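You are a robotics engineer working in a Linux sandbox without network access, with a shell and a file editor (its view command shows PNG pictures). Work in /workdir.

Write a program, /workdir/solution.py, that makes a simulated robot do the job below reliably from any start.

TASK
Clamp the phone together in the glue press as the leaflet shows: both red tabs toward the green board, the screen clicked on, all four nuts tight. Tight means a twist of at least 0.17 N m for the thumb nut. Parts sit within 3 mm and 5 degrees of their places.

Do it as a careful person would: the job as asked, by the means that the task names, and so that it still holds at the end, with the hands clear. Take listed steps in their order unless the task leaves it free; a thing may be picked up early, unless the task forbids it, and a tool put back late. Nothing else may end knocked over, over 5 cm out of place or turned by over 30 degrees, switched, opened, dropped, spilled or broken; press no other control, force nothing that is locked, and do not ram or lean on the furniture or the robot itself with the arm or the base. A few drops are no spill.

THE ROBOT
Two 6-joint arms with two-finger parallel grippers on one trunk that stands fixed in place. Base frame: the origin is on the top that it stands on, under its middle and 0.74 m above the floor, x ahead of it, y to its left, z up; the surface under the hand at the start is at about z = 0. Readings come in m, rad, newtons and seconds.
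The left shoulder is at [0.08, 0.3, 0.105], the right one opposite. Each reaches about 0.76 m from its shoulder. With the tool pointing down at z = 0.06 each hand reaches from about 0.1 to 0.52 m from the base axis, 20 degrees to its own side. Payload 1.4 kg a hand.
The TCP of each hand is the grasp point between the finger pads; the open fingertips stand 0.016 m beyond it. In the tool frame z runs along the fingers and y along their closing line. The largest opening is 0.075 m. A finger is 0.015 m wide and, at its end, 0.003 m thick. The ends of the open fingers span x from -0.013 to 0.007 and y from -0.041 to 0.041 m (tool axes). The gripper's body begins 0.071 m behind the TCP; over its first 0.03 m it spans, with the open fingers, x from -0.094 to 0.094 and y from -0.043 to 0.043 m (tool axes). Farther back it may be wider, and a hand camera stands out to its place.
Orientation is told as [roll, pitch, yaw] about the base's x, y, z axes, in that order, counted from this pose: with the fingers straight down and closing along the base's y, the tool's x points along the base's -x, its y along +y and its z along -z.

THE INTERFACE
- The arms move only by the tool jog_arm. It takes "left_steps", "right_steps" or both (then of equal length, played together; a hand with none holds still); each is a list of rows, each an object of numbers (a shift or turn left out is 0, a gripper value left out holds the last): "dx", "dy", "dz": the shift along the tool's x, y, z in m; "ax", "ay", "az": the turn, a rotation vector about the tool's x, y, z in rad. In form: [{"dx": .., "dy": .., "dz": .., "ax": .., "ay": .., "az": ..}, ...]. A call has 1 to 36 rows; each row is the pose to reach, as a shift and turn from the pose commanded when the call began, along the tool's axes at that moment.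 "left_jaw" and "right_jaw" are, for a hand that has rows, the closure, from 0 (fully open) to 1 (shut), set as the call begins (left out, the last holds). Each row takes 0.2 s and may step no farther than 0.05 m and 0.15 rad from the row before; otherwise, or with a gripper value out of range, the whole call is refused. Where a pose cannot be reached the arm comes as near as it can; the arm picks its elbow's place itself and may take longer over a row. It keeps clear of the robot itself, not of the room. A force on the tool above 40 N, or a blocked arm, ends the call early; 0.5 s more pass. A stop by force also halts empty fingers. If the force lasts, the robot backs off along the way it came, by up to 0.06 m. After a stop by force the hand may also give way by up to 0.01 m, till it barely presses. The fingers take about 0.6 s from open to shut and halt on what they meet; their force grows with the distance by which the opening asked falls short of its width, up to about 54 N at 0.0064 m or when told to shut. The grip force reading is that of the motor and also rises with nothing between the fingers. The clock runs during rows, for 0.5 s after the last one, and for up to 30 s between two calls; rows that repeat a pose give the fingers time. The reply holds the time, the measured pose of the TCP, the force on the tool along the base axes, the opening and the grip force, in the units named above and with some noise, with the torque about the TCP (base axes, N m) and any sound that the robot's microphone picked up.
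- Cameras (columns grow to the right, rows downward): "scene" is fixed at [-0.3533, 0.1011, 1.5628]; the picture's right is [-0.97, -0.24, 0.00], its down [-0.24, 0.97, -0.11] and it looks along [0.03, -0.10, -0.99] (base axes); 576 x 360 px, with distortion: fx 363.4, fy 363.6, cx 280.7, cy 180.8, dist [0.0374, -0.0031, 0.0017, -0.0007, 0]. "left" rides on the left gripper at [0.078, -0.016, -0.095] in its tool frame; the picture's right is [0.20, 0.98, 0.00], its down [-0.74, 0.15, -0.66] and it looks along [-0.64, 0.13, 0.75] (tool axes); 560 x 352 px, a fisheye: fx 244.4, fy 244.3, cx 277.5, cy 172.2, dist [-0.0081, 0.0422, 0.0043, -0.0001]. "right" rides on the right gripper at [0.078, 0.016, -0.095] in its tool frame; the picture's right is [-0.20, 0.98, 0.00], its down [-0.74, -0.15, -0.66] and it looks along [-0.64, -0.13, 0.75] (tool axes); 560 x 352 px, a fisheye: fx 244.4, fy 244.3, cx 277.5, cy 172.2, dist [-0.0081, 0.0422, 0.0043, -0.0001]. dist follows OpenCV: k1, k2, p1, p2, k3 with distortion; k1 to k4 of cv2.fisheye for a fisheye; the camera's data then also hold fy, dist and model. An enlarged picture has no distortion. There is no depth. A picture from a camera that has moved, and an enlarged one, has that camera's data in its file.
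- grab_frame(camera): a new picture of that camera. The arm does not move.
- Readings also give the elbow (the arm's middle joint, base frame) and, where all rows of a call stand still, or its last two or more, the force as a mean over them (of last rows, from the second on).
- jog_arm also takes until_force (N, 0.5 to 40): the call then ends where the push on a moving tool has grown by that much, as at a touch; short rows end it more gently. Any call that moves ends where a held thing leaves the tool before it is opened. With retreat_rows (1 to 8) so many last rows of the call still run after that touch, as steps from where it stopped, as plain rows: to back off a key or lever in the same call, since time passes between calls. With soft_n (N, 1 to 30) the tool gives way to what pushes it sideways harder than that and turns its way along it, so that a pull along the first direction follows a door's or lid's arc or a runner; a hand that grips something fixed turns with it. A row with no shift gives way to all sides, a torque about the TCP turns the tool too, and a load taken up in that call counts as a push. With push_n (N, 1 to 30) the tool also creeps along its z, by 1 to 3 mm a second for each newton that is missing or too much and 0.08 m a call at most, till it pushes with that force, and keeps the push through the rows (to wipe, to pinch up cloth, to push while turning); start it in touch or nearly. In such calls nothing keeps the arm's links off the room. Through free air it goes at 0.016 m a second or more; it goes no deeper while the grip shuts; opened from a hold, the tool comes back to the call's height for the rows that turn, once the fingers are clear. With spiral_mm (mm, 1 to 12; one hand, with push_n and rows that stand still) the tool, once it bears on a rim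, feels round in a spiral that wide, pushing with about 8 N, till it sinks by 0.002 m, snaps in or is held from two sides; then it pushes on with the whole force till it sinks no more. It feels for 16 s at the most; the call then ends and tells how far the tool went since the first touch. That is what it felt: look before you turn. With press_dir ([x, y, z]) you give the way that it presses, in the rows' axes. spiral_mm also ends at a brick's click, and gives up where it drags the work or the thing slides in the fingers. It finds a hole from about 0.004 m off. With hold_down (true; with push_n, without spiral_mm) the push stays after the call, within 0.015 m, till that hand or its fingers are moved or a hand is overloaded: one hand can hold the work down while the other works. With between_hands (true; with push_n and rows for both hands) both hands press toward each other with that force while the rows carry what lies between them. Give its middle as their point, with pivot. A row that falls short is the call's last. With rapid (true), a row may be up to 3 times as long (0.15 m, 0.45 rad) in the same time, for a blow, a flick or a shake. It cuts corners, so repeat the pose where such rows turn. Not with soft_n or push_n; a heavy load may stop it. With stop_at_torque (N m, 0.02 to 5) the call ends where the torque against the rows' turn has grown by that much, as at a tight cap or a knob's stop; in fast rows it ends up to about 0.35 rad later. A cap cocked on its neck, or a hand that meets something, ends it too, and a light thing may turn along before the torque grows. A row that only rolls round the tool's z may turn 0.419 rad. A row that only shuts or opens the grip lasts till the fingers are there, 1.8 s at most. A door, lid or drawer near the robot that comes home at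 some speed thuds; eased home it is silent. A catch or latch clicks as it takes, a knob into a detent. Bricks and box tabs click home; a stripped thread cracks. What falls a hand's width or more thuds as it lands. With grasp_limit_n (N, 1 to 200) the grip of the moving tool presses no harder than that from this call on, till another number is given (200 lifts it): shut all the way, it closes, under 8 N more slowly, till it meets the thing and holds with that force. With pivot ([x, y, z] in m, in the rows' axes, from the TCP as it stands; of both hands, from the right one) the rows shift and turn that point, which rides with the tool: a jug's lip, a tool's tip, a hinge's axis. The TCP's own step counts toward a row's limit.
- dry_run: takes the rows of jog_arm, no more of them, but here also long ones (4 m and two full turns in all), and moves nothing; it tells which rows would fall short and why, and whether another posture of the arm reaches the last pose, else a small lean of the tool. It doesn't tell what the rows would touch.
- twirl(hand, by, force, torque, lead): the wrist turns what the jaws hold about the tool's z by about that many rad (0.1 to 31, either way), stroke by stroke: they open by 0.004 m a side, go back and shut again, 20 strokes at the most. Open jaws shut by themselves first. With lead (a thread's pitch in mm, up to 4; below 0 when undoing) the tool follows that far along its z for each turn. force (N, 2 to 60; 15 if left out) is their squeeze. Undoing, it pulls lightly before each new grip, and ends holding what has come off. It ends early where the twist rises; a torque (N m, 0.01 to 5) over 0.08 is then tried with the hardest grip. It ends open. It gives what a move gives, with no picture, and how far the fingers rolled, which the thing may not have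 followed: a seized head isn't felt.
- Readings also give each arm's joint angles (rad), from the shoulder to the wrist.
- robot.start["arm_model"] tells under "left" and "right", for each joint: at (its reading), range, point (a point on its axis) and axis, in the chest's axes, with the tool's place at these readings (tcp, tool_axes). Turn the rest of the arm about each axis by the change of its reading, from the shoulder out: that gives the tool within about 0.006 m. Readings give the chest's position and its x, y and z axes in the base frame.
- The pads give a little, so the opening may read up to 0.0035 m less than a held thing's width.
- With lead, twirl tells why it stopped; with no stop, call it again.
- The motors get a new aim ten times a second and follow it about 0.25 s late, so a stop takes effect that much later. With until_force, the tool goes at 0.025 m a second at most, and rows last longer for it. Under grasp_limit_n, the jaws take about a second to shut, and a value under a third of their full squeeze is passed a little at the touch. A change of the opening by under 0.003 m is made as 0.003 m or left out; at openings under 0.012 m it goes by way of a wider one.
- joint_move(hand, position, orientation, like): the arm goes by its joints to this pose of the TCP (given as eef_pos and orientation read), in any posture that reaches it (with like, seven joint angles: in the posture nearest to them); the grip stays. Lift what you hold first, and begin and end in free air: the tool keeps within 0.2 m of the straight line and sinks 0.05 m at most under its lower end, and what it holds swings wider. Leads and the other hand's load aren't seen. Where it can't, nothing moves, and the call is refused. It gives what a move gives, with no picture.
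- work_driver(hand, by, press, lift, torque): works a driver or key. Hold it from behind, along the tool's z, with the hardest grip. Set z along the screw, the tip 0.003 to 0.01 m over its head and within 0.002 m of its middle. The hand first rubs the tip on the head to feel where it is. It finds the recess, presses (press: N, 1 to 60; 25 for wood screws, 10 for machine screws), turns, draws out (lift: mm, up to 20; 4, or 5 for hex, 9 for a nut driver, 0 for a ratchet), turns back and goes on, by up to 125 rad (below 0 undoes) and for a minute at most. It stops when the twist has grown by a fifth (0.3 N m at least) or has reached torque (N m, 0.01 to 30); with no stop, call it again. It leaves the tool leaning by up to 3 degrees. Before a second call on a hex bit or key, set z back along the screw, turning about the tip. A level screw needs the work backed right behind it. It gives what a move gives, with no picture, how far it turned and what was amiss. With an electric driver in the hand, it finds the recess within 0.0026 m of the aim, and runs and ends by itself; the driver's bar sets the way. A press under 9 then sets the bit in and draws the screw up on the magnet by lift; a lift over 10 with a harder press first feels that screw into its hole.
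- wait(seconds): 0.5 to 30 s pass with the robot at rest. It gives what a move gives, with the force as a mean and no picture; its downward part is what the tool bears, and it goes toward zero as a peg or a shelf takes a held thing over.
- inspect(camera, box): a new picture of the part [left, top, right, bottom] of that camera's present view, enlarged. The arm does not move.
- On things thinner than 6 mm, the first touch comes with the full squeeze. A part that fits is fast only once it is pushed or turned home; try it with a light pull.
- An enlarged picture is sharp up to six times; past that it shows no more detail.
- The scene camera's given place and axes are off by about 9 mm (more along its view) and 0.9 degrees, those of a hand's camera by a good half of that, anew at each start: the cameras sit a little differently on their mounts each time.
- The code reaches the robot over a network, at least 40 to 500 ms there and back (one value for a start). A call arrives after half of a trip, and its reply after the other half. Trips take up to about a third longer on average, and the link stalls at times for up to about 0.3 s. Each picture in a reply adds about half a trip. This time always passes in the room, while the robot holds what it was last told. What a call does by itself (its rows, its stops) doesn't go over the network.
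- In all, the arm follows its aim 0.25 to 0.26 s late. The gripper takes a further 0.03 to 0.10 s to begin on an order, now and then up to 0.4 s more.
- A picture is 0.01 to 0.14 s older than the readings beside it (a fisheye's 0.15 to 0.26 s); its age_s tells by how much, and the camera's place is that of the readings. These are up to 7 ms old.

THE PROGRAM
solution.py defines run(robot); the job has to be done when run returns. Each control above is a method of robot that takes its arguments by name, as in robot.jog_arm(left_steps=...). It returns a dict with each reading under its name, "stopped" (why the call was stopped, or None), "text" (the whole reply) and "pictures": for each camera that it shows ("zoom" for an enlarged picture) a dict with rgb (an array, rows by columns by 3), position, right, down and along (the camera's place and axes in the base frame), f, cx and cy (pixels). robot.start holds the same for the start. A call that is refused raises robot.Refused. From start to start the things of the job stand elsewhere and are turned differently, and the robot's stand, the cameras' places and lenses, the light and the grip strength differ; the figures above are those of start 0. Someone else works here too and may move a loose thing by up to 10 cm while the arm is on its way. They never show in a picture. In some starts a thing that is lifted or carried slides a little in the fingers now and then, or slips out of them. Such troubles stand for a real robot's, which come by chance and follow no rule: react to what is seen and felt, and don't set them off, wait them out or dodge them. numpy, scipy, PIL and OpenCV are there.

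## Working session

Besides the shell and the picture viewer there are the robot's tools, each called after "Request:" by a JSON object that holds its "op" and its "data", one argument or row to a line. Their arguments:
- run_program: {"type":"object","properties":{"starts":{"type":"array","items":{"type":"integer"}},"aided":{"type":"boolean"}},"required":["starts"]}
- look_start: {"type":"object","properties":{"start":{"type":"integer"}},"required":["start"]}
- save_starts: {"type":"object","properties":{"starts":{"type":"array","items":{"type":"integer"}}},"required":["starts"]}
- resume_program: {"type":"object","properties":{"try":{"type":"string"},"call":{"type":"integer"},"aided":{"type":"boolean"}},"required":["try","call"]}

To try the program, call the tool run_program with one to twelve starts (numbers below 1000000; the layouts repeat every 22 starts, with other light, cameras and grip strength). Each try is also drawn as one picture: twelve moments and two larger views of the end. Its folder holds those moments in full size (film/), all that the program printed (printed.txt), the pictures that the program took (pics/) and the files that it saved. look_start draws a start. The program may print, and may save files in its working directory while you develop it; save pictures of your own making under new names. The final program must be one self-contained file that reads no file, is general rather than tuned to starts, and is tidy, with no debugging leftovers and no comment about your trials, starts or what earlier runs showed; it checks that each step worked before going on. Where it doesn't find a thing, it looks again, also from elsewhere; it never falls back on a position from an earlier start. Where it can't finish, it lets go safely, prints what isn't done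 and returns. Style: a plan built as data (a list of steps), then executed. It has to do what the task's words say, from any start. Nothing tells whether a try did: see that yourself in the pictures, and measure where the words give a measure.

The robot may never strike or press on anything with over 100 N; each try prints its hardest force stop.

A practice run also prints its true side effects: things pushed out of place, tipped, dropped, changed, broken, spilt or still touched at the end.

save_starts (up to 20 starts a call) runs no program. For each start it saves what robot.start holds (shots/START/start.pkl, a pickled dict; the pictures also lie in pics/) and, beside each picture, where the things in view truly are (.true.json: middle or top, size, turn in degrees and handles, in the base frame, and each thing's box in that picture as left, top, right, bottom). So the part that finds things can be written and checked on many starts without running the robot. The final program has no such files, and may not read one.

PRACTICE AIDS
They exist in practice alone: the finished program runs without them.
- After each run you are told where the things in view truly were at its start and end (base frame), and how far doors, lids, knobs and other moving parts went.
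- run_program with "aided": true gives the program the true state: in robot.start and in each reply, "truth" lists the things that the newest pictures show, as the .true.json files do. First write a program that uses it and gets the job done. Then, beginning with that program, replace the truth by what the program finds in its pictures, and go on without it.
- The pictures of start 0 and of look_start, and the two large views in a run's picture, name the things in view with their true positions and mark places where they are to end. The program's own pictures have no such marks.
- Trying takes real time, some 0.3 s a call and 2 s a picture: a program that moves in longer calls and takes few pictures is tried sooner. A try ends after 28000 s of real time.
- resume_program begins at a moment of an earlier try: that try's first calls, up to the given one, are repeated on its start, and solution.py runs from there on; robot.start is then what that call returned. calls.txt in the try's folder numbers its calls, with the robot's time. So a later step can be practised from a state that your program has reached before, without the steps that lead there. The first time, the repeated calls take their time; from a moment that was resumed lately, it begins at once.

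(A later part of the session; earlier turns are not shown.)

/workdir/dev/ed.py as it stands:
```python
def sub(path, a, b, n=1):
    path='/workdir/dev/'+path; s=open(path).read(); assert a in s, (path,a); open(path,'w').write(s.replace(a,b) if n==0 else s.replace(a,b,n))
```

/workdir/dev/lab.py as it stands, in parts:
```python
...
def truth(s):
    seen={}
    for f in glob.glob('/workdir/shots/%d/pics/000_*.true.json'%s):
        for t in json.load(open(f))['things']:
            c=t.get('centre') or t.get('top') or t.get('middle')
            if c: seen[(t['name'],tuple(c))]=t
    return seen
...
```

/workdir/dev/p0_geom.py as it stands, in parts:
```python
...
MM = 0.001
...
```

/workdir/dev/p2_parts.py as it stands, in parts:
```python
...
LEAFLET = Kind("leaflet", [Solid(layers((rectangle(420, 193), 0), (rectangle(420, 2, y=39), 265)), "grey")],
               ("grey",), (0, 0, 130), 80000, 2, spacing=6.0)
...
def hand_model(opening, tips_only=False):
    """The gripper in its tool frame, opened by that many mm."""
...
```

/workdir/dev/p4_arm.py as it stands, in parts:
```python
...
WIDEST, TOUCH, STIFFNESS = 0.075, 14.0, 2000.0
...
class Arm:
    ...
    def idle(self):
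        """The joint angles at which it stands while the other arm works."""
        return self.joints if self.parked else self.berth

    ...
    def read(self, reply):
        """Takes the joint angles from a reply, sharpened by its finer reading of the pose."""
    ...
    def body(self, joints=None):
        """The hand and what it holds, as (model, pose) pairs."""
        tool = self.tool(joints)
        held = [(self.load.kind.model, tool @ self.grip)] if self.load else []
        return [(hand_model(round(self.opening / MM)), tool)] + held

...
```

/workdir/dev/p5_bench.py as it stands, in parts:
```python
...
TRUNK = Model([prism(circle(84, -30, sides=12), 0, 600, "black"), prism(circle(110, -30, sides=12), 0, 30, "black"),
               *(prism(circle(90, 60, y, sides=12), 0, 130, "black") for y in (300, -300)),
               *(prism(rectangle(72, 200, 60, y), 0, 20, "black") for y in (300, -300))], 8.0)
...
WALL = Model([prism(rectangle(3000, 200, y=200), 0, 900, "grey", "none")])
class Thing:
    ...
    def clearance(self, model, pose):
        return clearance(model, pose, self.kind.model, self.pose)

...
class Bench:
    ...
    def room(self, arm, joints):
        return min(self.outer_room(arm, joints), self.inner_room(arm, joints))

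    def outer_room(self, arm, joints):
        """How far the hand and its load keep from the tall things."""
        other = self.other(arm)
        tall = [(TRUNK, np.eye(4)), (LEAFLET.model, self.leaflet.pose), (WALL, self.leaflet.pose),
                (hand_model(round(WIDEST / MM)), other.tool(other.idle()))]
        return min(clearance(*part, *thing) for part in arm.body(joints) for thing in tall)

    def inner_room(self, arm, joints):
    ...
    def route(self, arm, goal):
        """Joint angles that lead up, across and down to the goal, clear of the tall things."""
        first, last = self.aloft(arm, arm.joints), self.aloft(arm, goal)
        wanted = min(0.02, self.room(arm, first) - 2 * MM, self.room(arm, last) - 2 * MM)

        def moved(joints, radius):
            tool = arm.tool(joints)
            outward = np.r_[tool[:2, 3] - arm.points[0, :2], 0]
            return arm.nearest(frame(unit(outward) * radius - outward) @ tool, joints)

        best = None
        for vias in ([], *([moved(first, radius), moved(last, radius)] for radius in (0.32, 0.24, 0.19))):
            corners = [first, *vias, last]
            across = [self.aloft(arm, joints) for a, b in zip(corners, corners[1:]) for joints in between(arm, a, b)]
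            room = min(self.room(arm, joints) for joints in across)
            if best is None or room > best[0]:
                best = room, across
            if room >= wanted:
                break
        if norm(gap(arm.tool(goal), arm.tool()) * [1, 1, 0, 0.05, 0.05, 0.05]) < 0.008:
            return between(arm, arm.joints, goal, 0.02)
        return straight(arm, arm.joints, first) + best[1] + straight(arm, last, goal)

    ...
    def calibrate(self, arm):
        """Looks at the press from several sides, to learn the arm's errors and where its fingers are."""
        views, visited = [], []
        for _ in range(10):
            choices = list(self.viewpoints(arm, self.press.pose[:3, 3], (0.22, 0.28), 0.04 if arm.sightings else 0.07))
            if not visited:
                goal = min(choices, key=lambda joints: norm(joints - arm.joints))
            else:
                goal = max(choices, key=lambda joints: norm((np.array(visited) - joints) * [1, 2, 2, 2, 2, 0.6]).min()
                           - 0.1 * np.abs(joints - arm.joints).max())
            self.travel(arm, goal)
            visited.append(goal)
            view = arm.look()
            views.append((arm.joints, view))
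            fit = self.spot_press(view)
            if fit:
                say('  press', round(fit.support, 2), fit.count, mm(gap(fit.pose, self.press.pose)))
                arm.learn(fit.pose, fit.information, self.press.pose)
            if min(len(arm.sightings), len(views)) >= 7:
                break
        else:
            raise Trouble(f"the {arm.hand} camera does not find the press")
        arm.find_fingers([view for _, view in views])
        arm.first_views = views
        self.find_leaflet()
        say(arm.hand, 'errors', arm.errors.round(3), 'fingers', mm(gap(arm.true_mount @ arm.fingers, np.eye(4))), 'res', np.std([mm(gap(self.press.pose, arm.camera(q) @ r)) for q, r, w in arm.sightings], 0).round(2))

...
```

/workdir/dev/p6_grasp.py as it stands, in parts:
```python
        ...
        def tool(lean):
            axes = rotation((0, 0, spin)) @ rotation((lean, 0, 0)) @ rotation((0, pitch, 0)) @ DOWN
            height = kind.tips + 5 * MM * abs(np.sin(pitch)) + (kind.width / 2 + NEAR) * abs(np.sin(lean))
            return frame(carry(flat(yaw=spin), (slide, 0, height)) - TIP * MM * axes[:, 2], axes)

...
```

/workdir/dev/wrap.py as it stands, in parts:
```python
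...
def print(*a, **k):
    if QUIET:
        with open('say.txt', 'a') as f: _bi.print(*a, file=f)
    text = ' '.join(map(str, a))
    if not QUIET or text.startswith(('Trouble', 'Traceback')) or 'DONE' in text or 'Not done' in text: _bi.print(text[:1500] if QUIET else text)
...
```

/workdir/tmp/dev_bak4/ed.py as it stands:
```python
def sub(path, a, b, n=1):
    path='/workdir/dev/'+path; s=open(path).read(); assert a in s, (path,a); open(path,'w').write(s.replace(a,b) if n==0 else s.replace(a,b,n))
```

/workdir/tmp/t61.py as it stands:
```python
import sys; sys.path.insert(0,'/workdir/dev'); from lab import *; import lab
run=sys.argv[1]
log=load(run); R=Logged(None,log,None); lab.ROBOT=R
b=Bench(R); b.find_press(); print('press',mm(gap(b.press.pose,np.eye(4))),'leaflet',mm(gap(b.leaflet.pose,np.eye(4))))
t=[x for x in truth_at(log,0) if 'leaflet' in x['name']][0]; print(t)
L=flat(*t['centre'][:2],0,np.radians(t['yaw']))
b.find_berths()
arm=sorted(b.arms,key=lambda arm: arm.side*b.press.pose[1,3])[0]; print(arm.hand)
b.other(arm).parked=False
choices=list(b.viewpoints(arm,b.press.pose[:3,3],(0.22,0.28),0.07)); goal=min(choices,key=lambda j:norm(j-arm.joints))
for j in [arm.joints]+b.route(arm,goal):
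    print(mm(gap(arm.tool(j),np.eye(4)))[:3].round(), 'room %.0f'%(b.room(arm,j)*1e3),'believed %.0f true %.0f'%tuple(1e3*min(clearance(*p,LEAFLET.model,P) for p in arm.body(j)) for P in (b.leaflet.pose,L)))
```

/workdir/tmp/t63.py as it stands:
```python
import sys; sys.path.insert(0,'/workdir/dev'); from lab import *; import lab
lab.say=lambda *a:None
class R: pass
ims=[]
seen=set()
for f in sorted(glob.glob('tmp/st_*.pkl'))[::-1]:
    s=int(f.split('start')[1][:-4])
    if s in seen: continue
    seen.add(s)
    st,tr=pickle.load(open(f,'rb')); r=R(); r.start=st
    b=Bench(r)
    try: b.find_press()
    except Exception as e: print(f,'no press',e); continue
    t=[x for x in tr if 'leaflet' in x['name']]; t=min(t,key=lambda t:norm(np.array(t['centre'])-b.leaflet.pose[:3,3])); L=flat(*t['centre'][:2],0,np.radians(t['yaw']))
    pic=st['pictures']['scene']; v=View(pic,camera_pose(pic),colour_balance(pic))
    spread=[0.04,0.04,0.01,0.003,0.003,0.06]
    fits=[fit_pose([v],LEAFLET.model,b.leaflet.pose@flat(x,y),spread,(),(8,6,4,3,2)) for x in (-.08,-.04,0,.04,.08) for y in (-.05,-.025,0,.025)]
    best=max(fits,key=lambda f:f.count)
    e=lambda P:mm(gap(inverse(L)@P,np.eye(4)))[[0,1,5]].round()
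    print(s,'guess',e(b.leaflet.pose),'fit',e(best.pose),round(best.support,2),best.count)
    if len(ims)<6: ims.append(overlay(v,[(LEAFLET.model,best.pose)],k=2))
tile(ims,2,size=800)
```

View /workdir/tmp/a.png

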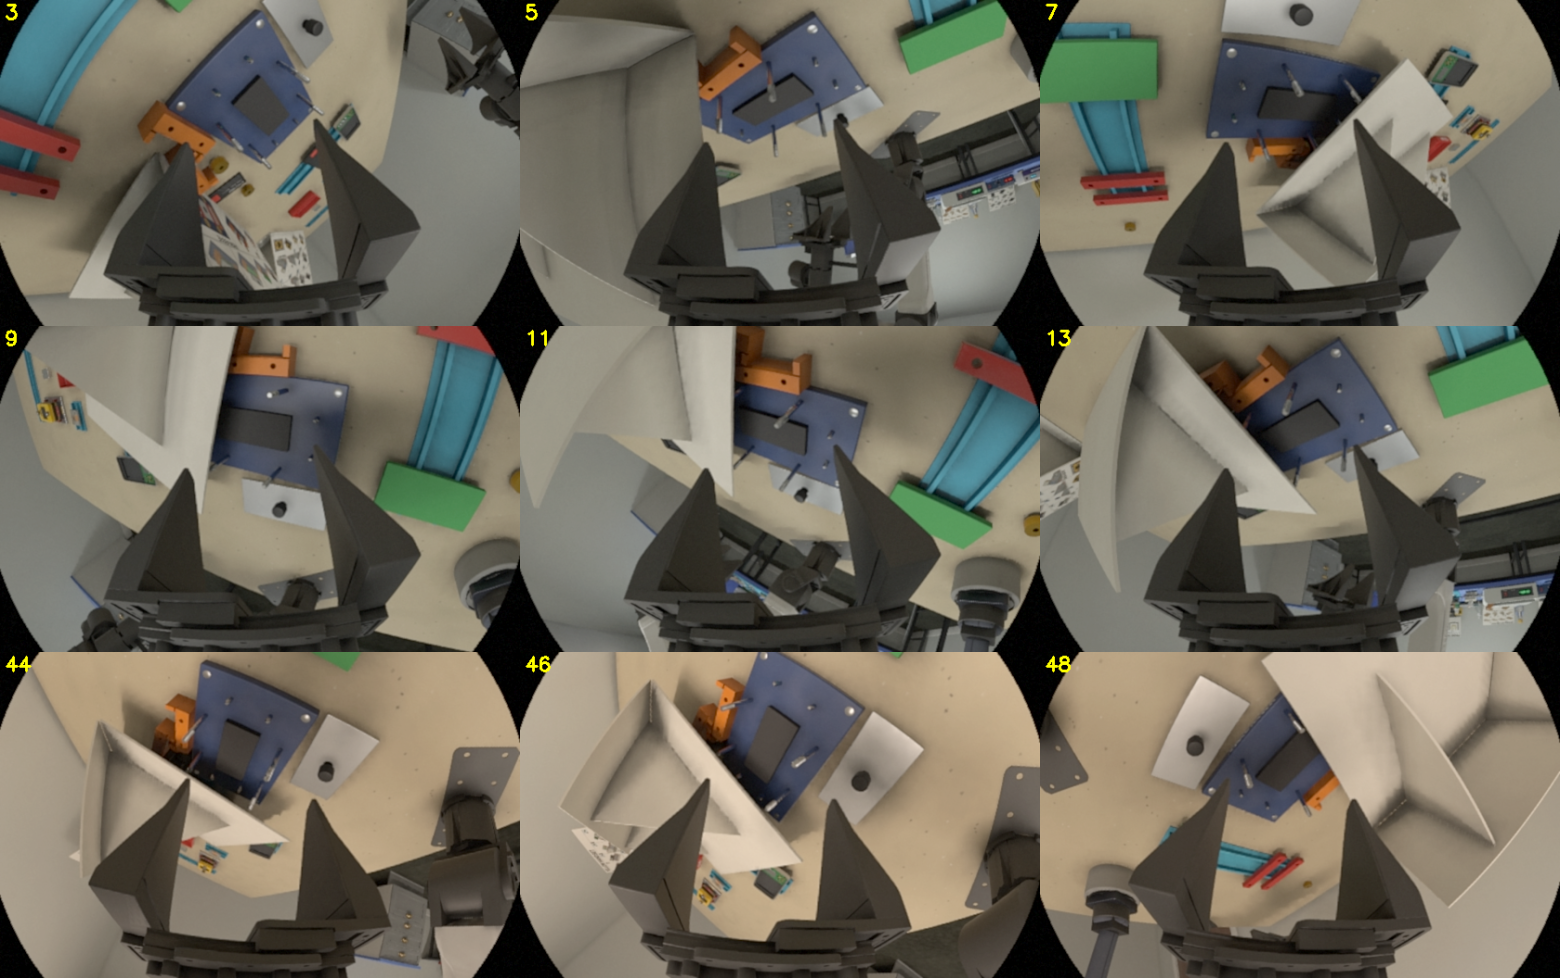

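```bash
cd /workdir; python - <<'E'
s=open('tmp/t63.py').read()
s=s.replace("t=[x for x in tr if 'leaflet' in x['name']]; t=min","t=[x for x in tr if 'leaflet' in x['name']] or [x for x in (truth(s).values()) if 'leaflet' in x['name']]\n    if not t: print(s,'no truth',[x['name'] for x in tr][:30]); continue\n    t=min")
open('tmp/t63.py','w').write(s)
E
python tmp/t63.py
```

```text
44 no truth ['end stop', 'end stop', 'open phone body', 'slim battery', 'press pad', 'pressure plate', 'clamp bar', 'clamp bar', 'replacement screen', 'thumb nut', 'thumb nut', 'thumb nut', 'thumb nut', 'parts rest', 'scrap tray', 'parts rest']
36 no truth ['end stop', 'end stop', 'open phone body', 'slim battery', 'press pad', 'pressure plate', 'clamp bar', 'clamp bar', 'replacement screen', 'thumb nut', 'thumb nut', 'thumb nut', 'parts rest', 'parts rest', 'scrap tray', 'cracked lcd']
35 no truth ['end stop', 'end stop', 'open phone body', 'slim battery', 'press pad', 'pressure plate', 'clamp bar', 'clamp bar', 'replacement screen', 'thumb nut', 'thumb nut', 'thumb nut', 'thumb nut', 'parts rest', 'parts rest', 'scrap tray']
34 no truth ['end stop', 'end stop', 'open phone body', 'slim battery', 'press pad', 'pressure plate', 'clamp bar', 'clamp bar', 'replacement screen', 'thumb nut', 'thumb nut', 'thumb nut', 'thumb nut', 'parts rest', 'scrap tray', 'cracked lcd']
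33 no truth ['end stop', 'end stop', 'open phone body', 'slim battery', 'press pad', 'pressure plate', 'clamp bar', 'clamp bar', 'replacement screen', 'thumb nut', 'thumb nut', 'thumb nut', 'thumb nut', 'parts rest', 'parts rest', 'scrap tray']
30 no truth ['end stop', 'end stop', 'open phone body', 'slim battery', 'press pad', 'pressure plate', 'clamp bar', 'clamp bar', 'replacement screen', 'thumb nut', 'thumb nut', 'thumb nut', 'thumb nut', 'parts rest', 'parts rest', 'scrap tray']
29 guess [ 43. -18.  -5.] fit [-11. -11.  -1.] 0.72 193
26 guess [-43.  18.   5.] fit [-34.  46.   1.] 0.69 165
24 no truth ['end stop', 'end stop', 'open phone body', 'slim battery', 'press pad', 'pressure plate', 'clamp bar', 'clamp bar', 'replacement screen', 'thumb nut', 'thumb nut', 'thumb nut', 'thumb nut', 'parts rest', 'parts rest', 'scrap tray']
23 no truth ['end stop', 'end stop', 'open phone body', 'slim battery', 'press pad', 'pressure plate', 'clamp bar', 'clamp bar', 'replacement screen', 'thumb nut', 'thumb nut', 'thumb nut', 'scrap tray', 'parts rest', 'cracked lcd', 'parts rest']
18 no truth ['end stop', 'end stop', 'open phone body', 'slim battery', 'press pad', 'pressure plate', 'clamp bar', 'clamp bar', 'replacement screen', 'thumb nut', 'thumb nut', 'thumb nut', 'thumb nut', 'parts rest', 'scrap tray', 'cracked lcd']
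17 guess [71. 54. -1.] fit [17. 37.  4.] 0.73 175
7 guess [  3. -17.   2.] fit [-7. -7.  1.] 0.76 204
6 guess [49.  3. -5.] fit [27. 13.  5.] 0.73 196
5 guess [-50.  -3.  -3.] fit [ 7.  3. -0.] 0.83 222
19 guess [  7. -17.  -1.] fit [ 4. -1.  2.] 0.91 243
16 no truth ['end stop', 'end stop', 'open phone body', 'slim battery', 'press pad', 'pressure plate', 'clamp bar', 'clamp bar', 'replacement screen', 'thumb nut', 'thumb nut', 'parts rest', 'parts rest', 'scrap tray', 'cracked lcd', 'parts rest']
14 no truth ['end stop', 'end stop', 'open phone body', 'slim battery', 'press pad', 'pressure plate', 'clamp bar', 'clamp bar', 'replacement screen', 'thumb nut', 'thumb nut', 'thumb nut', 'thumb nut', 'parts rest', 'parts rest', 'scrap tray']
12 guess [-38.  49.  -3.] fit [-18.  88.  -1.] 0.72 173
11 no truth ['end stop', 'end stop', 'open phone body', 'slim battery', 'press pad', 'pressure plate', 'clamp bar', 'clamp bar', 'replacement screen', 'thumb nut', 'thumb nut', 'thumb nut', 'thumb nut', 'parts rest', 'parts rest', 'scrap tray']
10 no truth ['end stop', 'end stop', 'open phone body', 'slim battery', 'press pad', 'pressure plate', 'clamp bar', 'clamp bar', 'replacement screen', 'thumb nut', 'thumb nut', 'thumb nut', 'parts rest', 'parts rest', 'scrap tray', 'cracked lcd']
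1 no truth ['end stop', 'end stop', 'open phone body', 'slim battery', 'press pad', 'pressure plate', 'clamp bar', 'clamp bar', 'replacement screen', 'thumb nut', 'thumb nut', 'thumb nut', 'scrap tray', 'parts rest', 'cracked lcd', 'parts rest']
0 no truth ['end stop', 'end stop', 'open phone body', 'slim battery', 'press pad', 'pressure plate', 'clamp bar', 'clamp bar', 'replacement screen', 'thumb nut', 'thumb nut', 'thumb nut', 'thumb nut', 'parts rest', 'scrap tray', 'parts rest']
9 no truth ['end stop', 'end stop', 'open phone body', 'slim battery', 'press pad', 'pressure plate', 'clamp bar', 'clamp bar', 'replacement screen', 'thumb nut', 'thumb nut', 'thumb nut', 'parts rest', 'parts rest', 'scrap tray', 'cracked lcd']
4 guess [9. 1. 3.] fit [ 3. 26.  0.] 0.77 205
3 guess [21. 19.  1.] fit [ 9. 54.  0.] 0.71 171
15 guess [ 16. -38.  -1.] fit [18.  3.  0.] 0.82 198
13 no truth ['end stop', 'end stop', 'open phone body', 'slim battery', 'press pad', 'pressure plate', 'clamp bar', 'clamp bar', 'replacement screen', 'thumb nut', 'thumb nut', 'thumb nut', 'thumb nut', 'parts rest', 'parts rest', 'scrap tray']
```

```bash
cd /workdir; cp -r dev tmp/dev_bak5; cat > tmp/e60.py <<'E'
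from ed import sub
sub('p5_bench.py','''        """How far the hand and its load keep from the tall things."""
        other = self.other(arm)
        tall = [(TRUNK, np.eye(4)), (LEAFLET.model, self.leaflet.pose), (WALL, self.leaflet.pose),
                (hand_model(round(WIDEST / MM)), other.tool(other.idle()))]
        return min(clearance(*part, *thing) for part in arm.body(joints) for thing in tall)
''','''        """How far the hand and its load surely keep from the tall things."""
        other, doubt = self.other(arm), 0 if self.ready else 0.02 if arm.sightings else 0.05
        tall = [(TRUNK, np.eye(4), 0), (hand_model(round(WIDEST / MM)), other.tool(other.idle()), 0),
                (LEAFLET.model, self.leaflet.pose, doubt), (WALL, self.leaflet.pose, doubt)]
        return min(clearance(*part, model, pose) - less for part in arm.body(joints) for model, pose, less in tall)
''')
sub('p5_bench.py','''        wanted = min(0.02, self.room(arm, first) - 2 * MM, self.room(arm, last) - 2 * MM)
''','''        wanted = np.clip(min(self.room(arm, first), self.room(arm, last)) - 2 * MM, 0.005 if self.ready else 0.02, 0.02)
''')
sub('p5_bench.py','''            room = min(self.room(arm, joints) for joints in across)
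            if best is None or room > best[0]:
                best = room, across
            if room >= wanted:
                break
''','''            lack = sum(max(0, wanted - self.room(arm, joints)) ** 2 for joints in across)
            if best is None or lack < best[0]:
                best = lack, across
            if not lack:
                break
''')
sub('p5_bench.py','''(0.22, 0.28), 0.04 if arm.sightings else 0.07))''','''(0.22, 0.28), 0.02))''')
E
PYTHONPATH=dev python tmp/e60.py; sed -i 's/(0.22,0.28),0.07)/(0.22,0.28),0.02)/' tmp/t61.py; python tmp/t61.py 024_start29;  python tmp/t61.py 023_start7; cat dev/p6_grasp.py
```

```text
press [ 311.98  178.96    0.      0.      0.   -140.19] leaflet [ 529.73  -82.16    0.      0.      0.   -140.19]
{'name': 'leaflet', 'centre': [0.573, -0.064, 0.133], 'size': [0.42, 0.193, 0.265], 'yaw': -135.0, 'tilt': 0, 'foot_top_z': [0.0, 0.265]}
right
[ 309. -297.  130.] room -84 believed -17 true 15
[ 279. -297.  132.] room -65 believed 6 true 15
[ 250. -297.  130.] room -47 believed 11 true 21
[ 244. -265.  126.] room -40 believed 10 true 63
[ 234. -234.  123.] room -24 believed 26 true 72
[ 219. -205.  121.] room -24 believed 26 true 80
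[ 202. -178.  121.] room -20 believed 30 true 80
[ 180. -155.  121.] room -21 believed 29 true 80
[ 155. -136.  122.] room -10 believed 40 true 80
[ 177. -114.  133.] room -12 believed 38 true 62
[199. -89. 141.] room -3 believed 47 true 57
[219. -61. 145.] room 7 believed 57 true 80
[238. -31. 145.] room 30 believed 80 true 80
[254.   3. 141.] room 30 believed 80 true 80
[268.  38. 134.] room 30 believed 80 true 80
[278.  75. 122.] room 30 believed 80 true 80
press [ 309.15  176.61    0.      0.      0.   -132.71] leaflet [ 559.02  -53.97    0.      0.      0.   -132.71]
{'name': 'leaflet', 'centre': [0.573, -0.064, 0.133], 'size': [0.42, 0.193, 0.265], 'yaw': -135.0, 'tilt': 0, 'foot_top_z': [0.0, 0.265]}
right
[ 309. -297.  130.] room -45 believed 17 true 15
[ 279. -297.  132.] room -33 believed 17 true 15
[ 250. -298.  130.] room -32 believed 18 true 21
[ 244. -265.  126.] room 7 believed 57 true 63
[ 233. -234.  123.] room 17 believed 67 true 72
[ 219. -204.  121.] room 24 believed 75 true 80
[ 201. -178.  120.] room 22 believed 80 true 80
[ 179. -155.  121.] room 20 believed 80 true 80
[ 155. -135.  122.] room 18 believed 80 true 80
[ 176. -114.  133.] room 4 believed 54 true 65
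[197. -90. 140.] room 3 believed 53 true 58
[217. -62. 144.] room 30 believed 80 true 80
[235. -32. 144.] room 30 believed 80 true 80
[251.   1. 140.] room 30 believed 80 true 80
[264.  36. 133.] room 30 believed 80 true 80
[274.  72. 122.] room 30 believed 80 true 80
# ---------------------------------------------------------------- choosing a grasp

RELEASE = 6 * MM
NEAR, SNUG = 6 * MM, 1.2 * MM


@functools.lru_cache(maxsize=None)
def holds(kind):
    """Ways to hold a kind of thing, cheapest first: (cost, the tool's pose in the thing's frame, the grip).

    The grip is the thing's pose in the tool's frame once the fingers have squared it up.
    """
    count = 16 if kind.round_grip else 4 if kind.length < WIDEST - RELEASE else 2
    spins = np.arange(count) * 2 * np.pi / count
    slides = (0,) if kind.round_grip else (0, 0.006, -0.006, 0.013, -0.013)
    rolls = (0, 0.14, -0.14) if kind.width < 0.025 else (0,)
    found = []
    for spin, slide, pitch, roll in itertools.product(spins, slides, np.radians([0, 9, -9, 18, -18, 28, -28, 38, -38]), rolls):
        def tool(lean):
            axes = rotation((0, 0, spin)) @ rotation((lean, 0, 0)) @ rotation((0, pitch, 0)) @ DOWN
            height = kind.tips + 5 * MM * abs(np.sin(pitch)) + (kind.width / 2 + NEAR) * abs(np.sin(lean))
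            return frame(carry(flat(yaw=spin), (slide, 0, height)) - TIP * MM * axes[:, 2], axes)

        span = kind.span(tool(0))
        if clearance(hand_model(round(span / MM) + 10), tool(roll), kind.model, np.eye(4)) > SNUG:
            cost = 2.5 * abs(pitch) + 50 * abs(slide) + 9 * abs(roll) + 1.5 * (span > kind.width)
            found.append((cost, tool(roll), inverse(tool(0))))
    return sorted(found, key=lambda hold: hold[0])


class Stance:
    """How one arm comes down to a pose of its tool: at what cost, and which loose things hinder it."""

    def __init__(self, cost, hindrances, opening):
        self.cost, self.hindrances, self.opening = cost, hindrances, opening


class Grasp:
    """One way to take a thing and bring it to a goal."""

    def __init__(self, arm, thing, hold, grip, goal, take, put, cost):
        self.arm, self.thing, self.hold, self.grip, self.goal = arm, thing, hold, grip, goal
        self.opening, self.hindrances = take.opening, take.hindrances + put.hindrances
        self.cost = cost + take.cost + put.cost


class Planner:
    """Finds grasps that are within reach and keep the hand clear of everything else."""

    def __init__(self, bench):
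        self.bench, self.failures, self.barred, self.known, self.loyalty = bench, [], [], {}, 0.4

    def stance(self, arm, tool, thing, openings):
        """The best Stance for this pose of the tool with one of these openings, or None."""
        key = arm, thing, (tool.round(4) + 0.0).tobytes(), *openings
            self.known[key] = self.find_stance(arm, tool, thing, openings)
        if self.known[key] and any(other is arm and norm(gap(tool, pose) * LEVER) < 2.5 * MM for other, pose in self.barred):
            return None

    def vetted(self, grasp):
        """Whether the robot allows both ends of the grasp. An end that it doesn't allow is barred from then on."""
        for tool in (grasp.thing.pose @ grasp.hold, grasp.goal @ inverse(grasp.grip)):
            if not self.bench.allows(grasp.arm, tool):
                say('  barred', grasp.arm.hand, mm(gap(tool, frame(axes=DOWN))).round(), round(self.bench.inner_room(grasp.arm, grasp.arm.nearest(tool)) / MM))
                self.barred.append((grasp.arm, tool))
                return False
        return True

    def find_stance(self, arm, tool, thing, openings, rise=0.035):
        bench = self.bench
        joints = arm.solve(tool) if norm(tool[:2, 3] - arm.points[0, :2]) < 0.62 else None
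        above = None if joints is None else arm.solve(raised(tool, rise), joints)
        if above is None:
            return None
        spare = min(arm.spare(joints), arm.spare(above))
        outer, inner = np.min([(bench.outer_room(arm, q), bench.inner_room(arm, q))
                               for q in (joints, above, bench.aloft(arm, above))], axis=0)
        if spare < 0.03 or outer < 5 * MM or inner < -0.015:
            return None
        others = [other for other in (bench.press, *bench.things)
                  if other is not thing and norm(other.pose[:3, 3] - tool[:3, 3]) < other.kind.model.radius + 0.16]
        options = []
        for order, opening in enumerate(openings):
            hand = hand_model(round(opening / MM))
            gaps = [min(other.clearance(hand, raised(tool, lift)) for lift in (2.5 * MM, 0.012)) for other in others]
            close = [other for other, size in zip(others, gaps) if size < SNUG]
            if all(other in bench.loose() for other in close):
                cost = (0.4 * order + 10 * len(close) + 300 * max(0, NEAR - min(gaps, default=1)) + 4 * self.clutter(tool, opening)
                        + 8 * max(0, 0.15 - spare) + 100 * max(0, 0.025 - min(outer, inner)))
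                options.append(Stance(cost, close, opening))
        return min(options, key=lambda option: option.cost, default=None)

    def clutter(self, tool, opening):
        """The share of the ground under low fingertips that has not been seen bare."""
        if carry(tool, (0, 0, TIP * MM))[2] > 0.009:
            return 0.0
        tips = carry(tool, [(0, side * (opening / 2 + 2 * MM), TIP * MM) for side in (1, -1)])
        under = [norm(self.bench.cells[:, :2] - tip[:2]) < 6 * MM for tip in tips]
        return max(1 - self.bench.bare[cells].mean() if cells.any() else 0 for cells in under)

    def taking(self, arm, thing, pose, hold):
        openings = [min(WIDEST, thing.kind.span(hold) + spare) for spare in (0.014, 0.007)]
        return self.stance(arm, pose @ hold, thing, openings)

    def putting(self, arm, thing, goal, grip):
        return self.stance(arm, goal @ inverse(grip), thing, [thing.kind.span(grip) + RELEASE])

    def handicap(self, arm, thing, hold):
        """What it costs to change arms, and to repeat a grasp that has failed."""
        repeats = sum(kind is thing.kind and hand is arm and norm(gap(thing.pose @ hold, tool) * LEVER) < 0.01
                      for kind, hand, tool in self.failures)
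        return self.loyalty * arm.parked + 1.5 * repeats

    def direct(self, thing, goals, suits=lambda arm, goal, grip: True):
        """The cheapest Grasp that brings the thing to one of the goals, or None."""
        best = None
        for (cost, hold, grip), arm in itertools.product(holds(thing.kind), self.bench.arms):
            cost += self.handicap(arm, thing, hold)
            if best and cost >= best.cost or not any(suits(arm, goal, grip) for goal in goals):
                continue
            take = self.taking(arm, thing, thing.pose, hold)
            for goal in goals if take and not (best and cost + take.cost >= best.cost) else ():
                put = suits(arm, goal, grip) and self.putting(arm, thing, goal, grip)
                if put and (best is None or cost + take.cost + put.cost < best.cost):
                    best = Grasp(arm, thing, hold, grip, goal, take, put, cost)
                if put and put.cost < 0.01:
                    break
        return best

    def free_spots(self, thing):
        """Level poses for the thing on bare table, clear of all else, the nearest to the press first."""
        bench, model = self.bench, thing.kind.model
        covered = bench.cells[~bench.bare]
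        covered = covered[model.distance(carry(inverse(thing.pose), covered + (0, 0, thing.pose[2, 3] + MM))) > 0.004]
        middle = (bench.press.pose[:3, 3] + (0.26, 0, 0)) / 2
        for point in sorted(table_grid(0.03), key=lambda point: norm(point - middle)):
            nearby = covered[norm(covered - point) < model.radius + 0.015]
            for yaw in np.arange(8 if thing.kind.symmetry else 1) * np.pi / 4 if point[0] > 0.08 else ():
                pose = flat(*point, yaw)
                inside = model.distance(carry(inverse(pose), nearby + (0, 0, MM))) < 0.01 if len(nearby) else []
                if np.sum(inside) < 4 and all(clearance(model, pose, *other) > 0.014 for other in bench.scene(thing)):
                    yield pose

    def relay(self, thing, goals=(), suits=lambda arm, goal, grip: True):
        """A Grasp that sets the thing down on a free spot, from where it can be brought to one of the goals."""
        best, count = None, 0
        for spot in itertools.islice(self.free_spots(thing), 120):
            first = self.direct(thing, self.turns(thing.kind, spot))
            start, thing.pose = thing.pose, spot
            second = first and goals and self.direct(thing, goals, suits)
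            thing.pose = start
            if first and (second or not goals):
                cost, count = first.cost + (second.cost if goals else 0), count + 1
                if best is None or cost < best[0]:
                    best = cost, first
                if cost < 2 + 0.5 * count:
                    break

    def resting_place(self, arm):
        """A free spot on which the arm can set down what it holds."""
        self.known = {}
        for spot in itertools.islice(self.free_spots(arm.load), 200):
            for pose in self.turns(arm.load.kind, spot):
                put = self.putting(arm, arm.load, pose, arm.grip)
                if put and put.cost < 2:
                    return pose
        raise Trouble(f"there is no room to set the {arm.load.kind.name} down")

    @staticmethod
    def turns(kind, pose):
        """The poses in which the thing would sit the same."""
        count = kind.symmetry or 16
        return [pose @ flat(yaw=2 * np.pi * k / count) for k in range(count)]
```

```bash
cd /workdir; sed -n 1,330p dev/p7_work.py
```

```text
# ---------------------------------------------------------------- taking and putting

SLACK = 2.2 * MM
PITCH, TURN_STEP, AROUND_NUT = 1.0 * MM, 0.135, 0.038
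# Heights of a nut's foot: where its thread begins, and just free of its bar.
NUT_START, NUT_FREE = 58.45 * MM, 52.85 * MM
# How far the nuts go down in one round of tightening, and how far off their heights may look in a picture.
NUT_ROUND, NUT_DOUBT = 0.17 * MM, 1.8 * MM
# The twist that the nuts are given, in N m. Each loses some of it as the others are turned.
TIGHT = 0.31


class Seat:
    """A part's place in the press (mm, degrees).

    It first meets its guides at gate above that place, and is let go at drop above it. A seat
    that is on another part follows that part. A shallow one has guides so low that the part is
    always felt in. Where the guides don't ensure a good fit, strict tells how far the part may
    lie aside, too high and turned before it is laid anew.
    """

    def __init__(self, kind, x, y, z, yaw, gate, drop=0.0, on=None, shallow=False, strict=None):
        self.kind, self.pose = kind, flat(x * MM, y * MM, z * MM, np.radians(yaw))
        self.gate, self.drop, self.on, self.shallow, self.strict = gate * MM, drop * MM, on, shallow, strict
        self.thing, self.tries = None, 0

    def reopen(self):
        self.thing.done, self.thing = False, None


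class Stud(Seat):
    """The seat of a nut. The nut's height is kept by counting its turns, which is finer than sight.

    twist is what the nut last took, and give the angle by which it then turned before it was tight.
    """

    def __init__(self, x, y):
        super().__init__(NUT, x, y, 58.2, 0, 0.8)
        self.height, self.twist, self.give, self.sweeps = NUT_START, 0.0, np.inf, {}

    def foot(self, press):
        return carry(press, np.r_[self.pose[:2, 3], self.height])

    def angle_to(self, height):
        return (self.height - height) / PITCH * 2 * np.pi

    def count(self, before, after):
        """Counts the turn of a hand that held the nut between these poses. Returns its angle."""
        angle = wrapped(yaw_of(before) - yaw_of(after) - 2) + 2
        self.height -= angle * PITCH / (2 * np.pi)
        return angle


class Worker:
    """Carries out the steps of the plan."""

    def __init__(self, robot):
        self.robot, self.bench = robot, Bench(robot)
        self.planner = Planner(self.bench)

    def get_ready(self):
        self.bench.survey()

    def recover(self):
        """After a trouble: sets down what is held, or notes where it was lost, and lifts the empty hands."""
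        bench = self.bench
        for arm in bench.arms:
            if arm.parked or bench.press is None:
                continue
            arm.relax()
            if arm.load and arm.holds():
                self.set_aside(arm, self.planner.resting_place(arm))
            elif arm.load:
                thing, arm.load = arm.load, None
                thing.pose = arm.tool() @ arm.grip
                bench.miss(thing)
            elif arm.opening > 2 * MM:
                arm.shift_jaws(arm.opening + RELEASE)
            bench.drive(arm, bench.aloft(arm, arm.joints), **arm.jaw(WIDEST))
            if bench.ready:
                bench.notice(arm.look())

    def withdraw(self):
        for arm in self.bench.arms:
            self.bench.park(arm)

    def place_of(self, seat):
        """The seat's pose in the frame of the press."""
        if seat.on is None:
            return seat.pose
        below = inverse(self.bench.press.pose) @ seat.on.thing.pose
        return flat(*below[:2, 3], 0, yaw_of(below)) @ seat.pose

    def choose(self, seat):
        """The next grasp that serves the seat, and whether it leads straight there."""
        bench, planner = self.bench, self.planner
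        bench.find(seat.kind)
        planner.known = {}
        goal = raised(bench.press.pose @ self.place_of(seat), seat.drop)
        goals = planner.turns(seat.kind, goal)
        suits = self.can_turn(seat) if seat.kind is NUT else lambda arm, goal, grip: seat.kind.span(grip) == seat.kind.width
        for _ in range(60):
            grasp, direct = self.next_grasp(seat, goal, goals, suits)
            if planner.vetted(grasp):
                return grasp, direct
        raise Trouble(f"the {seat.kind.name} lies too near to the robot")

    def next_grasp(self, seat, goal, goals, suits):
        """The best grasp of a thing for the seat, or else the one that clears the way for it."""
        bench, planner = self.bench, self.planner
        grasps = [grasp for thing in bench.loose(seat.kind) for grasp in [planner.direct(thing, goals, suits)] if grasp]
        grasp = min(grasps, key=lambda grasp: grasp.cost + 10 * len(self.lying_on(grasp.thing)), default=None)
        direct = grasp is not None
        for thing in bench.loose(seat.kind):
            grasp = grasp or planner.relay(thing, goals, suits)
        for _ in range(3):
            if grasp is None:
                break
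            hindrances = self.lying_on(grasp.thing) + grasp.hindrances
            if direct:
                hindrances += [thing for thing in bench.loose() if thing is not grasp.thing
                               and min(thing.clearance(seat.kind.model, raised(goal, lift)) for lift in (0, 0.01)) < 3 * MM]
            if not hindrances:
                return grasp, direct
            grasp, direct = planner.relay(hindrances[0]), False
        raise Trouble(f"there is no way to take the {seat.kind.name}")

    def lying_on(self, thing):
        """The loose things that would be lifted along with it."""
        model, top = thing.kind.model, carry(thing.pose, thing.kind.model.middle)[2]
        return [other for other in self.bench.loose() if carry(other.pose, other.kind.model.middle)[2] > top
                and other is not thing and min(other.clearance(model, raised(thing.pose, lift * MM)) for lift in (2, 4, 7)) < -0.5 * MM]

    def fetch(self, seat):
        """Ends with a thing for the seat in one hand, and returns the grasp. Clears the way as needed."""
        bench, self.planner.loyalty = self.bench, 0.4
        grasp, direct = self.choose(seat)
        for number in range(10):
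            arm = grasp.arm
            say('plan', arm.hand, grasp.thing.kind.name, 'direct' if direct else 'relay to %s' % mm(gap(grasp.goal, np.eye(4))), 'cost %.2f' % grasp.cost, 'hold', mm(gap(grasp.hold, frame(axes=DOWN))), 'open', grasp.opening)
            aim = grasp.thing.pose
            above = bench.aloft(arm, arm.solve(aim @ grasp.hold))
            bench.travel(arm, above, **arm.jaw(WIDEST))
            view = arm.look()
            bench.notice(view)
            self.planner.loyalty += 0.8
            grasp, direct = self.choose(seat)
            thing = grasp.thing
            if grasp.arm is arm and (plainly_shows(view, thing.kind, thing.pose, bench.scene(thing))
                                     or number and norm(gap(thing.pose, aim)[:3]) < 0.005):
                self.take(grasp)
                if direct and (bench.knows_well(seat.kind) or seat.tries or number > 3):
                    return grasp
                self.set_aside(arm, self.planner.resting_place(arm) if direct else grasp.goal)
                self.planner.loyalty = 0.4
                grasp, direct = self.choose(seat)
        raise Trouble(f"the {seat.kind.name} could not be fetched")

    def take(self, grasp):
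        """Looks closely at the thing from just above, comes down on it, and grips it."""
        bench, arm, thing, kind = self.bench, grasp.arm, grasp.thing, grasp.thing.kind
        self.planner.failures.append((kind, arm, thing.pose @ grasp.hold))
        lift = kind.model.high[2] - kind.tips + 0.009
        bench.travel(arm, arm.nearest(thing.pose @ raised(grasp.hold, lift)), **arm.jaw(grasp.opening))
        view = arm.look(carry(thing.pose, kind.model.corners * 1.1 + np.sign(kind.model.corners) * 3 * MM))
        fit = fit_resting(view, kind, thing.pose, bench.scene(thing))
        if fit:
            bench.learn_print(view, thing, fit)
        if not bench.sharpen(view, thing, fit) or fit.support < 0.55:
            thing.merit = 0.0
            raise Trouble(f"the {kind.name} is not where it was")
        say('  close', round(fit.support, 2), fit.count, mm(gap(fit.pose, thing.pose)), 'at', mm(gap(fit.pose, np.eye(4))), 'f', round(view.f))
        thing.pose, thing.trusted = fit.pose, True
        arm.glide(arm.nearest(thing.pose @ raised(grasp.hold, lift - 4 * MM), arm.joints))
        arm.get_down(thing.pose @ grasp.hold, kind)
        arm.shift_jaws(0, grasp_limit_n=kind.squeeze)
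        arm.load, arm.grip = thing, squared(inverse(arm.tool()) @ thing.pose, grasp.grip)
        arm.first_grip = arm.grip
        say('  grip', arm.opening, arm.reply[arm.hand + '_finger_force'], mm(gap(arm.grip, grasp.grip)))
        if not arm.holds():
            arm.load = None
            raise Trouble(f"the fingers have missed the {kind.name}")
        arm.rise(0.012)
        self.planner.failures.pop()

    def sight_load(self, arm, view):
        """Fits the held thing in a picture from its hand. The farther it seems to have slid, the clearer it has to show."""
        thing, tool = arm.load, arm.tool()
        turn, fits = np.kron(np.eye(2), tool[:3, :3]), []
        for size in (1, 4, 10):
            spread = np.array([1.2 * MM * size, 0.5 * MM, 1.2 * MM * size, 0.012, 0.03 * size, 0.012])
            fits.append(fit_closely([view], thing.kind.model, tool @ arm.first_grip, turn @ np.diag(spread ** 2) @ turn.T,
                                    self.bench.scene(thing), 3 * MM * size ** 0.7))
        ranked = sorted(fits, key=lambda fit: 4 * fits.index(fit) - fit.weight)
        for fit in ranked if thing.kind in self.bench.prints else ranked[:1]:
            slide = gap(inverse(tool) @ self.bench.sharpen(view, thing, fit).pose, arm.first_grip)
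            say('  load', fits.index(fit), round(fit.support, 2), fit.count, mm(slide))
            if fit.support > np.interp(norm(slide * LEVER), [2 * MM, 8 * MM], [0.6, 0.82]) and fit.count >= 25:
                arm.grip = inverse(tool) @ fit.pose
                return
        raise Trouble(f"the {thing.kind.name} does not sit in the fingers as it should")

    def let_go(self, arm):
        thing, arm.load = arm.load, None
        thing.pose = arm.tool() @ arm.grip
        arm.shift_jaws(thing.kind.span(arm.grip) + RELEASE)
        arm.rise(thing.kind.model.high[2] - thing.kind.tips + 0.006)
        return thing

    def set_aside(self, arm, spot):
        tool = spot @ inverse(arm.grip)
        self.bench.travel(arm, arm.nearest(raised(tool, 0.012)))
        arm.reach(arm.nearest(raised(tool, max(0.5 * MM, MM - arm.load.kind.tips)), arm.joints))
        self.let_go(arm).pose = spot

    def survey_press(self, arm, around):
        """An enlarged picture around these points, and the pose in which this hand now sees the press."""
        whole, view = arm.look(), arm.look(around)
        press = self.bench.sight_press(arm, [view, whole])
        if press is None:
            raise Trouble("the press does not show where it should")
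        return view, press

    def insert(self, grasp, seat):
        """Brings the held thing over its seat, lines it up by sight, and lowers it in. Returns where the seat is."""
        bench, arm = self.bench, grasp.arm
        place = inverse(bench.press.pose) @ raised(grasp.goal, -seat.drop)
        hover, press = seat.gate + 0.008, bench.press.pose

        def aim(height):
            goal = press @ raised(place, height)
            return arm.nearest(goal @ inverse(arm.grip), None if height == hover else arm.joints)

        def height_now():
            return (inverse(press @ place) @ arm.tool() @ arm.grip)[2, 3]

        def sighted_miss(height):
            nonlocal press
            view, press = self.survey_press(arm, np.vstack([carry(arm.tool() @ arm.grip, seat.kind.model.corners),
                                                            carry(press, press_marks(place))]))
            self.sight_load(arm, view)
            say('  off', mm(gap(arm.tool(aim(height)), arm.tool())))
            return gap(arm.tool(aim(height)), arm.tool()) * LEVER

        for _ in range(5):
            bench.travel(arm, aim(hover))
            miss = sighted_miss(hover)
            if arm.solve(press @ place @ inverse(arm.grip), arm.joints) is None:
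                break
            if norm(miss) > 5 * MM:
                continue
            for _ in range(3):
                arm.settle(aim(seat.gate + 4 * MM))
                say('  settled', mm(gap(arm.tool() @ arm.grip, press @ raised(place, seat.gate + 4 * MM))))
                if not seat.strict or norm(np.delete(sighted_miss(seat.gate + 4 * MM), 2)) < 1.2 * MM:
                    break
            for height in sorted({max(seat.gate - 4 * MM, seat.drop), seat.drop}, reverse=True):
                arm.reach(aim(height), 2 * MM)
                say('  lowered', round(height / MM, 1), mm(gap(arm.tool() @ arm.grip, press @ raised(place, height))), arm.reply[arm.hand + '_contact_force'])
                if height_now() > height + SLACK or seat.shallow:
                    arm.feel_round(aim(max(height - 1.5 * MM, height_now() - 4 * MM)))
                    say('  felt', mm(gap(arm.tool() @ arm.grip, press @ raised(place, height))), arm.reply[arm.hand + '_contact_force'])
                    arm.reach(aim(height), 2 * MM)
                if height_now() > height + SLACK:
                    break
            else:
                return press @ place
        raise Trouble(f"the {seat.kind.name} does not go into its place")

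    def offset(self, seat, thing):
        """The nearest pose that the seat allows the thing, and the thing's gap from it."""
        place = min(self.planner.turns(seat.kind, self.bench.press.pose @ self.place_of(seat)),
                    key=lambda pose: norm(gap(pose, thing.pose)))
        return place, gap(thing.pose, place)

    def seated(self, seat, thing, view, press, limits=(2.4, 3.2, 3.5)):
        """Whether the view, which shows the press in that pose, shows the thing in its seat.

        limits are how far it may lie aside, too high (mm) and turned (degrees).
        """
        shift = press @ inverse(self.bench.press.pose)
        fit = fit_resting(view, seat.kind, shift @ self.offset(seat, thing)[0], self.bench.scene(thing), 2 * MM)
        if not self.bench.sharpen(view, thing, fit) or fit.support < 0.6:
            thing.merit = 0.0
            return False
        thing.pose = inverse(shift) @ fit.pose
        miss = self.offset(seat, thing)[1]
        say('  seat', seat.kind.name, round(fit.support, 2), fit.count, mm(miss))
        return miss[2] > -4 * MM and np.all(np.less([norm(miss[:2]) / MM, miss[2] / MM, np.degrees(norm(miss[3:]))], limits))

    def overviews(self, arm, point):
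        """Yields enlarged pictures of the press, and its pose in them: from above the hand, then from elsewhere."""
        bench = self.bench
        places = [bench.aloft(arm, arm.joints)] if norm(arm.tool()[:2, 3] - point[:2]) < 0.05 else []
        for joints in itertools.chain(places, itertools.islice(bench.viewpoints(arm, point, (0.2, 0.24, 0.28)), 0, 7, 6)):
            bench.travel(arm, joints, **arm.jaw(WIDEST))
            with contextlib.suppress(Trouble):
                yield self.survey_press(arm, carry(bench.press.pose, PRESS.model.corners * [0.9, 0.9, 1]))

    def confirm(self, arm, seat, thing):
        """Looks whether the thing sits in its seat. If so, it is done."""
        overviews = self.overviews(arm, thing.pose[:3, 3])
        if seat.strict and seat.tries < 4:
            verdicts = (self.seated(seat, thing, *overview, seat.strict) for overview in itertools.islice(overviews, 1))
        else:
            verdicts = (self.seated(seat, thing, *overview) for overview in overviews)
        if any(verdicts):
            thing.done, seat.thing = True, thing
        return thing.done

    def nearer_arm(self):
        return min(self.bench.arms, key=lambda arm: norm(self.bench.press.pose[:3, 3] - arm.points[0]) + 0.15 * arm.parked)

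    def fallen_in(self, seat):
        """A loose thing that already lies in the seat, if there is one."""
        self.bench.find(seat.kind)
        return next((thing for thing in self.bench.loose(seat.kind)
                     if norm(self.offset(seat, thing)[1] * [1, 1, 0.5, 0.05, 0.05, 0.05]) < 4 * MM), None)

    def fit_part(self, seat):
        thing = None if seat.strict and seat.tries else self.fallen_in(seat)
        if not (thing and self.confirm(self.nearer_arm(), seat, thing)):
            grasp = self.fetch(seat)
            self.insert(grasp, seat)
            seat.tries += 1
            if not self.confirm(grasp.arm, seat, self.let_go(grasp.arm)):
                raise Trouble(f"the {seat.kind.name} does not sit in its place")

    # The screen's clips
```

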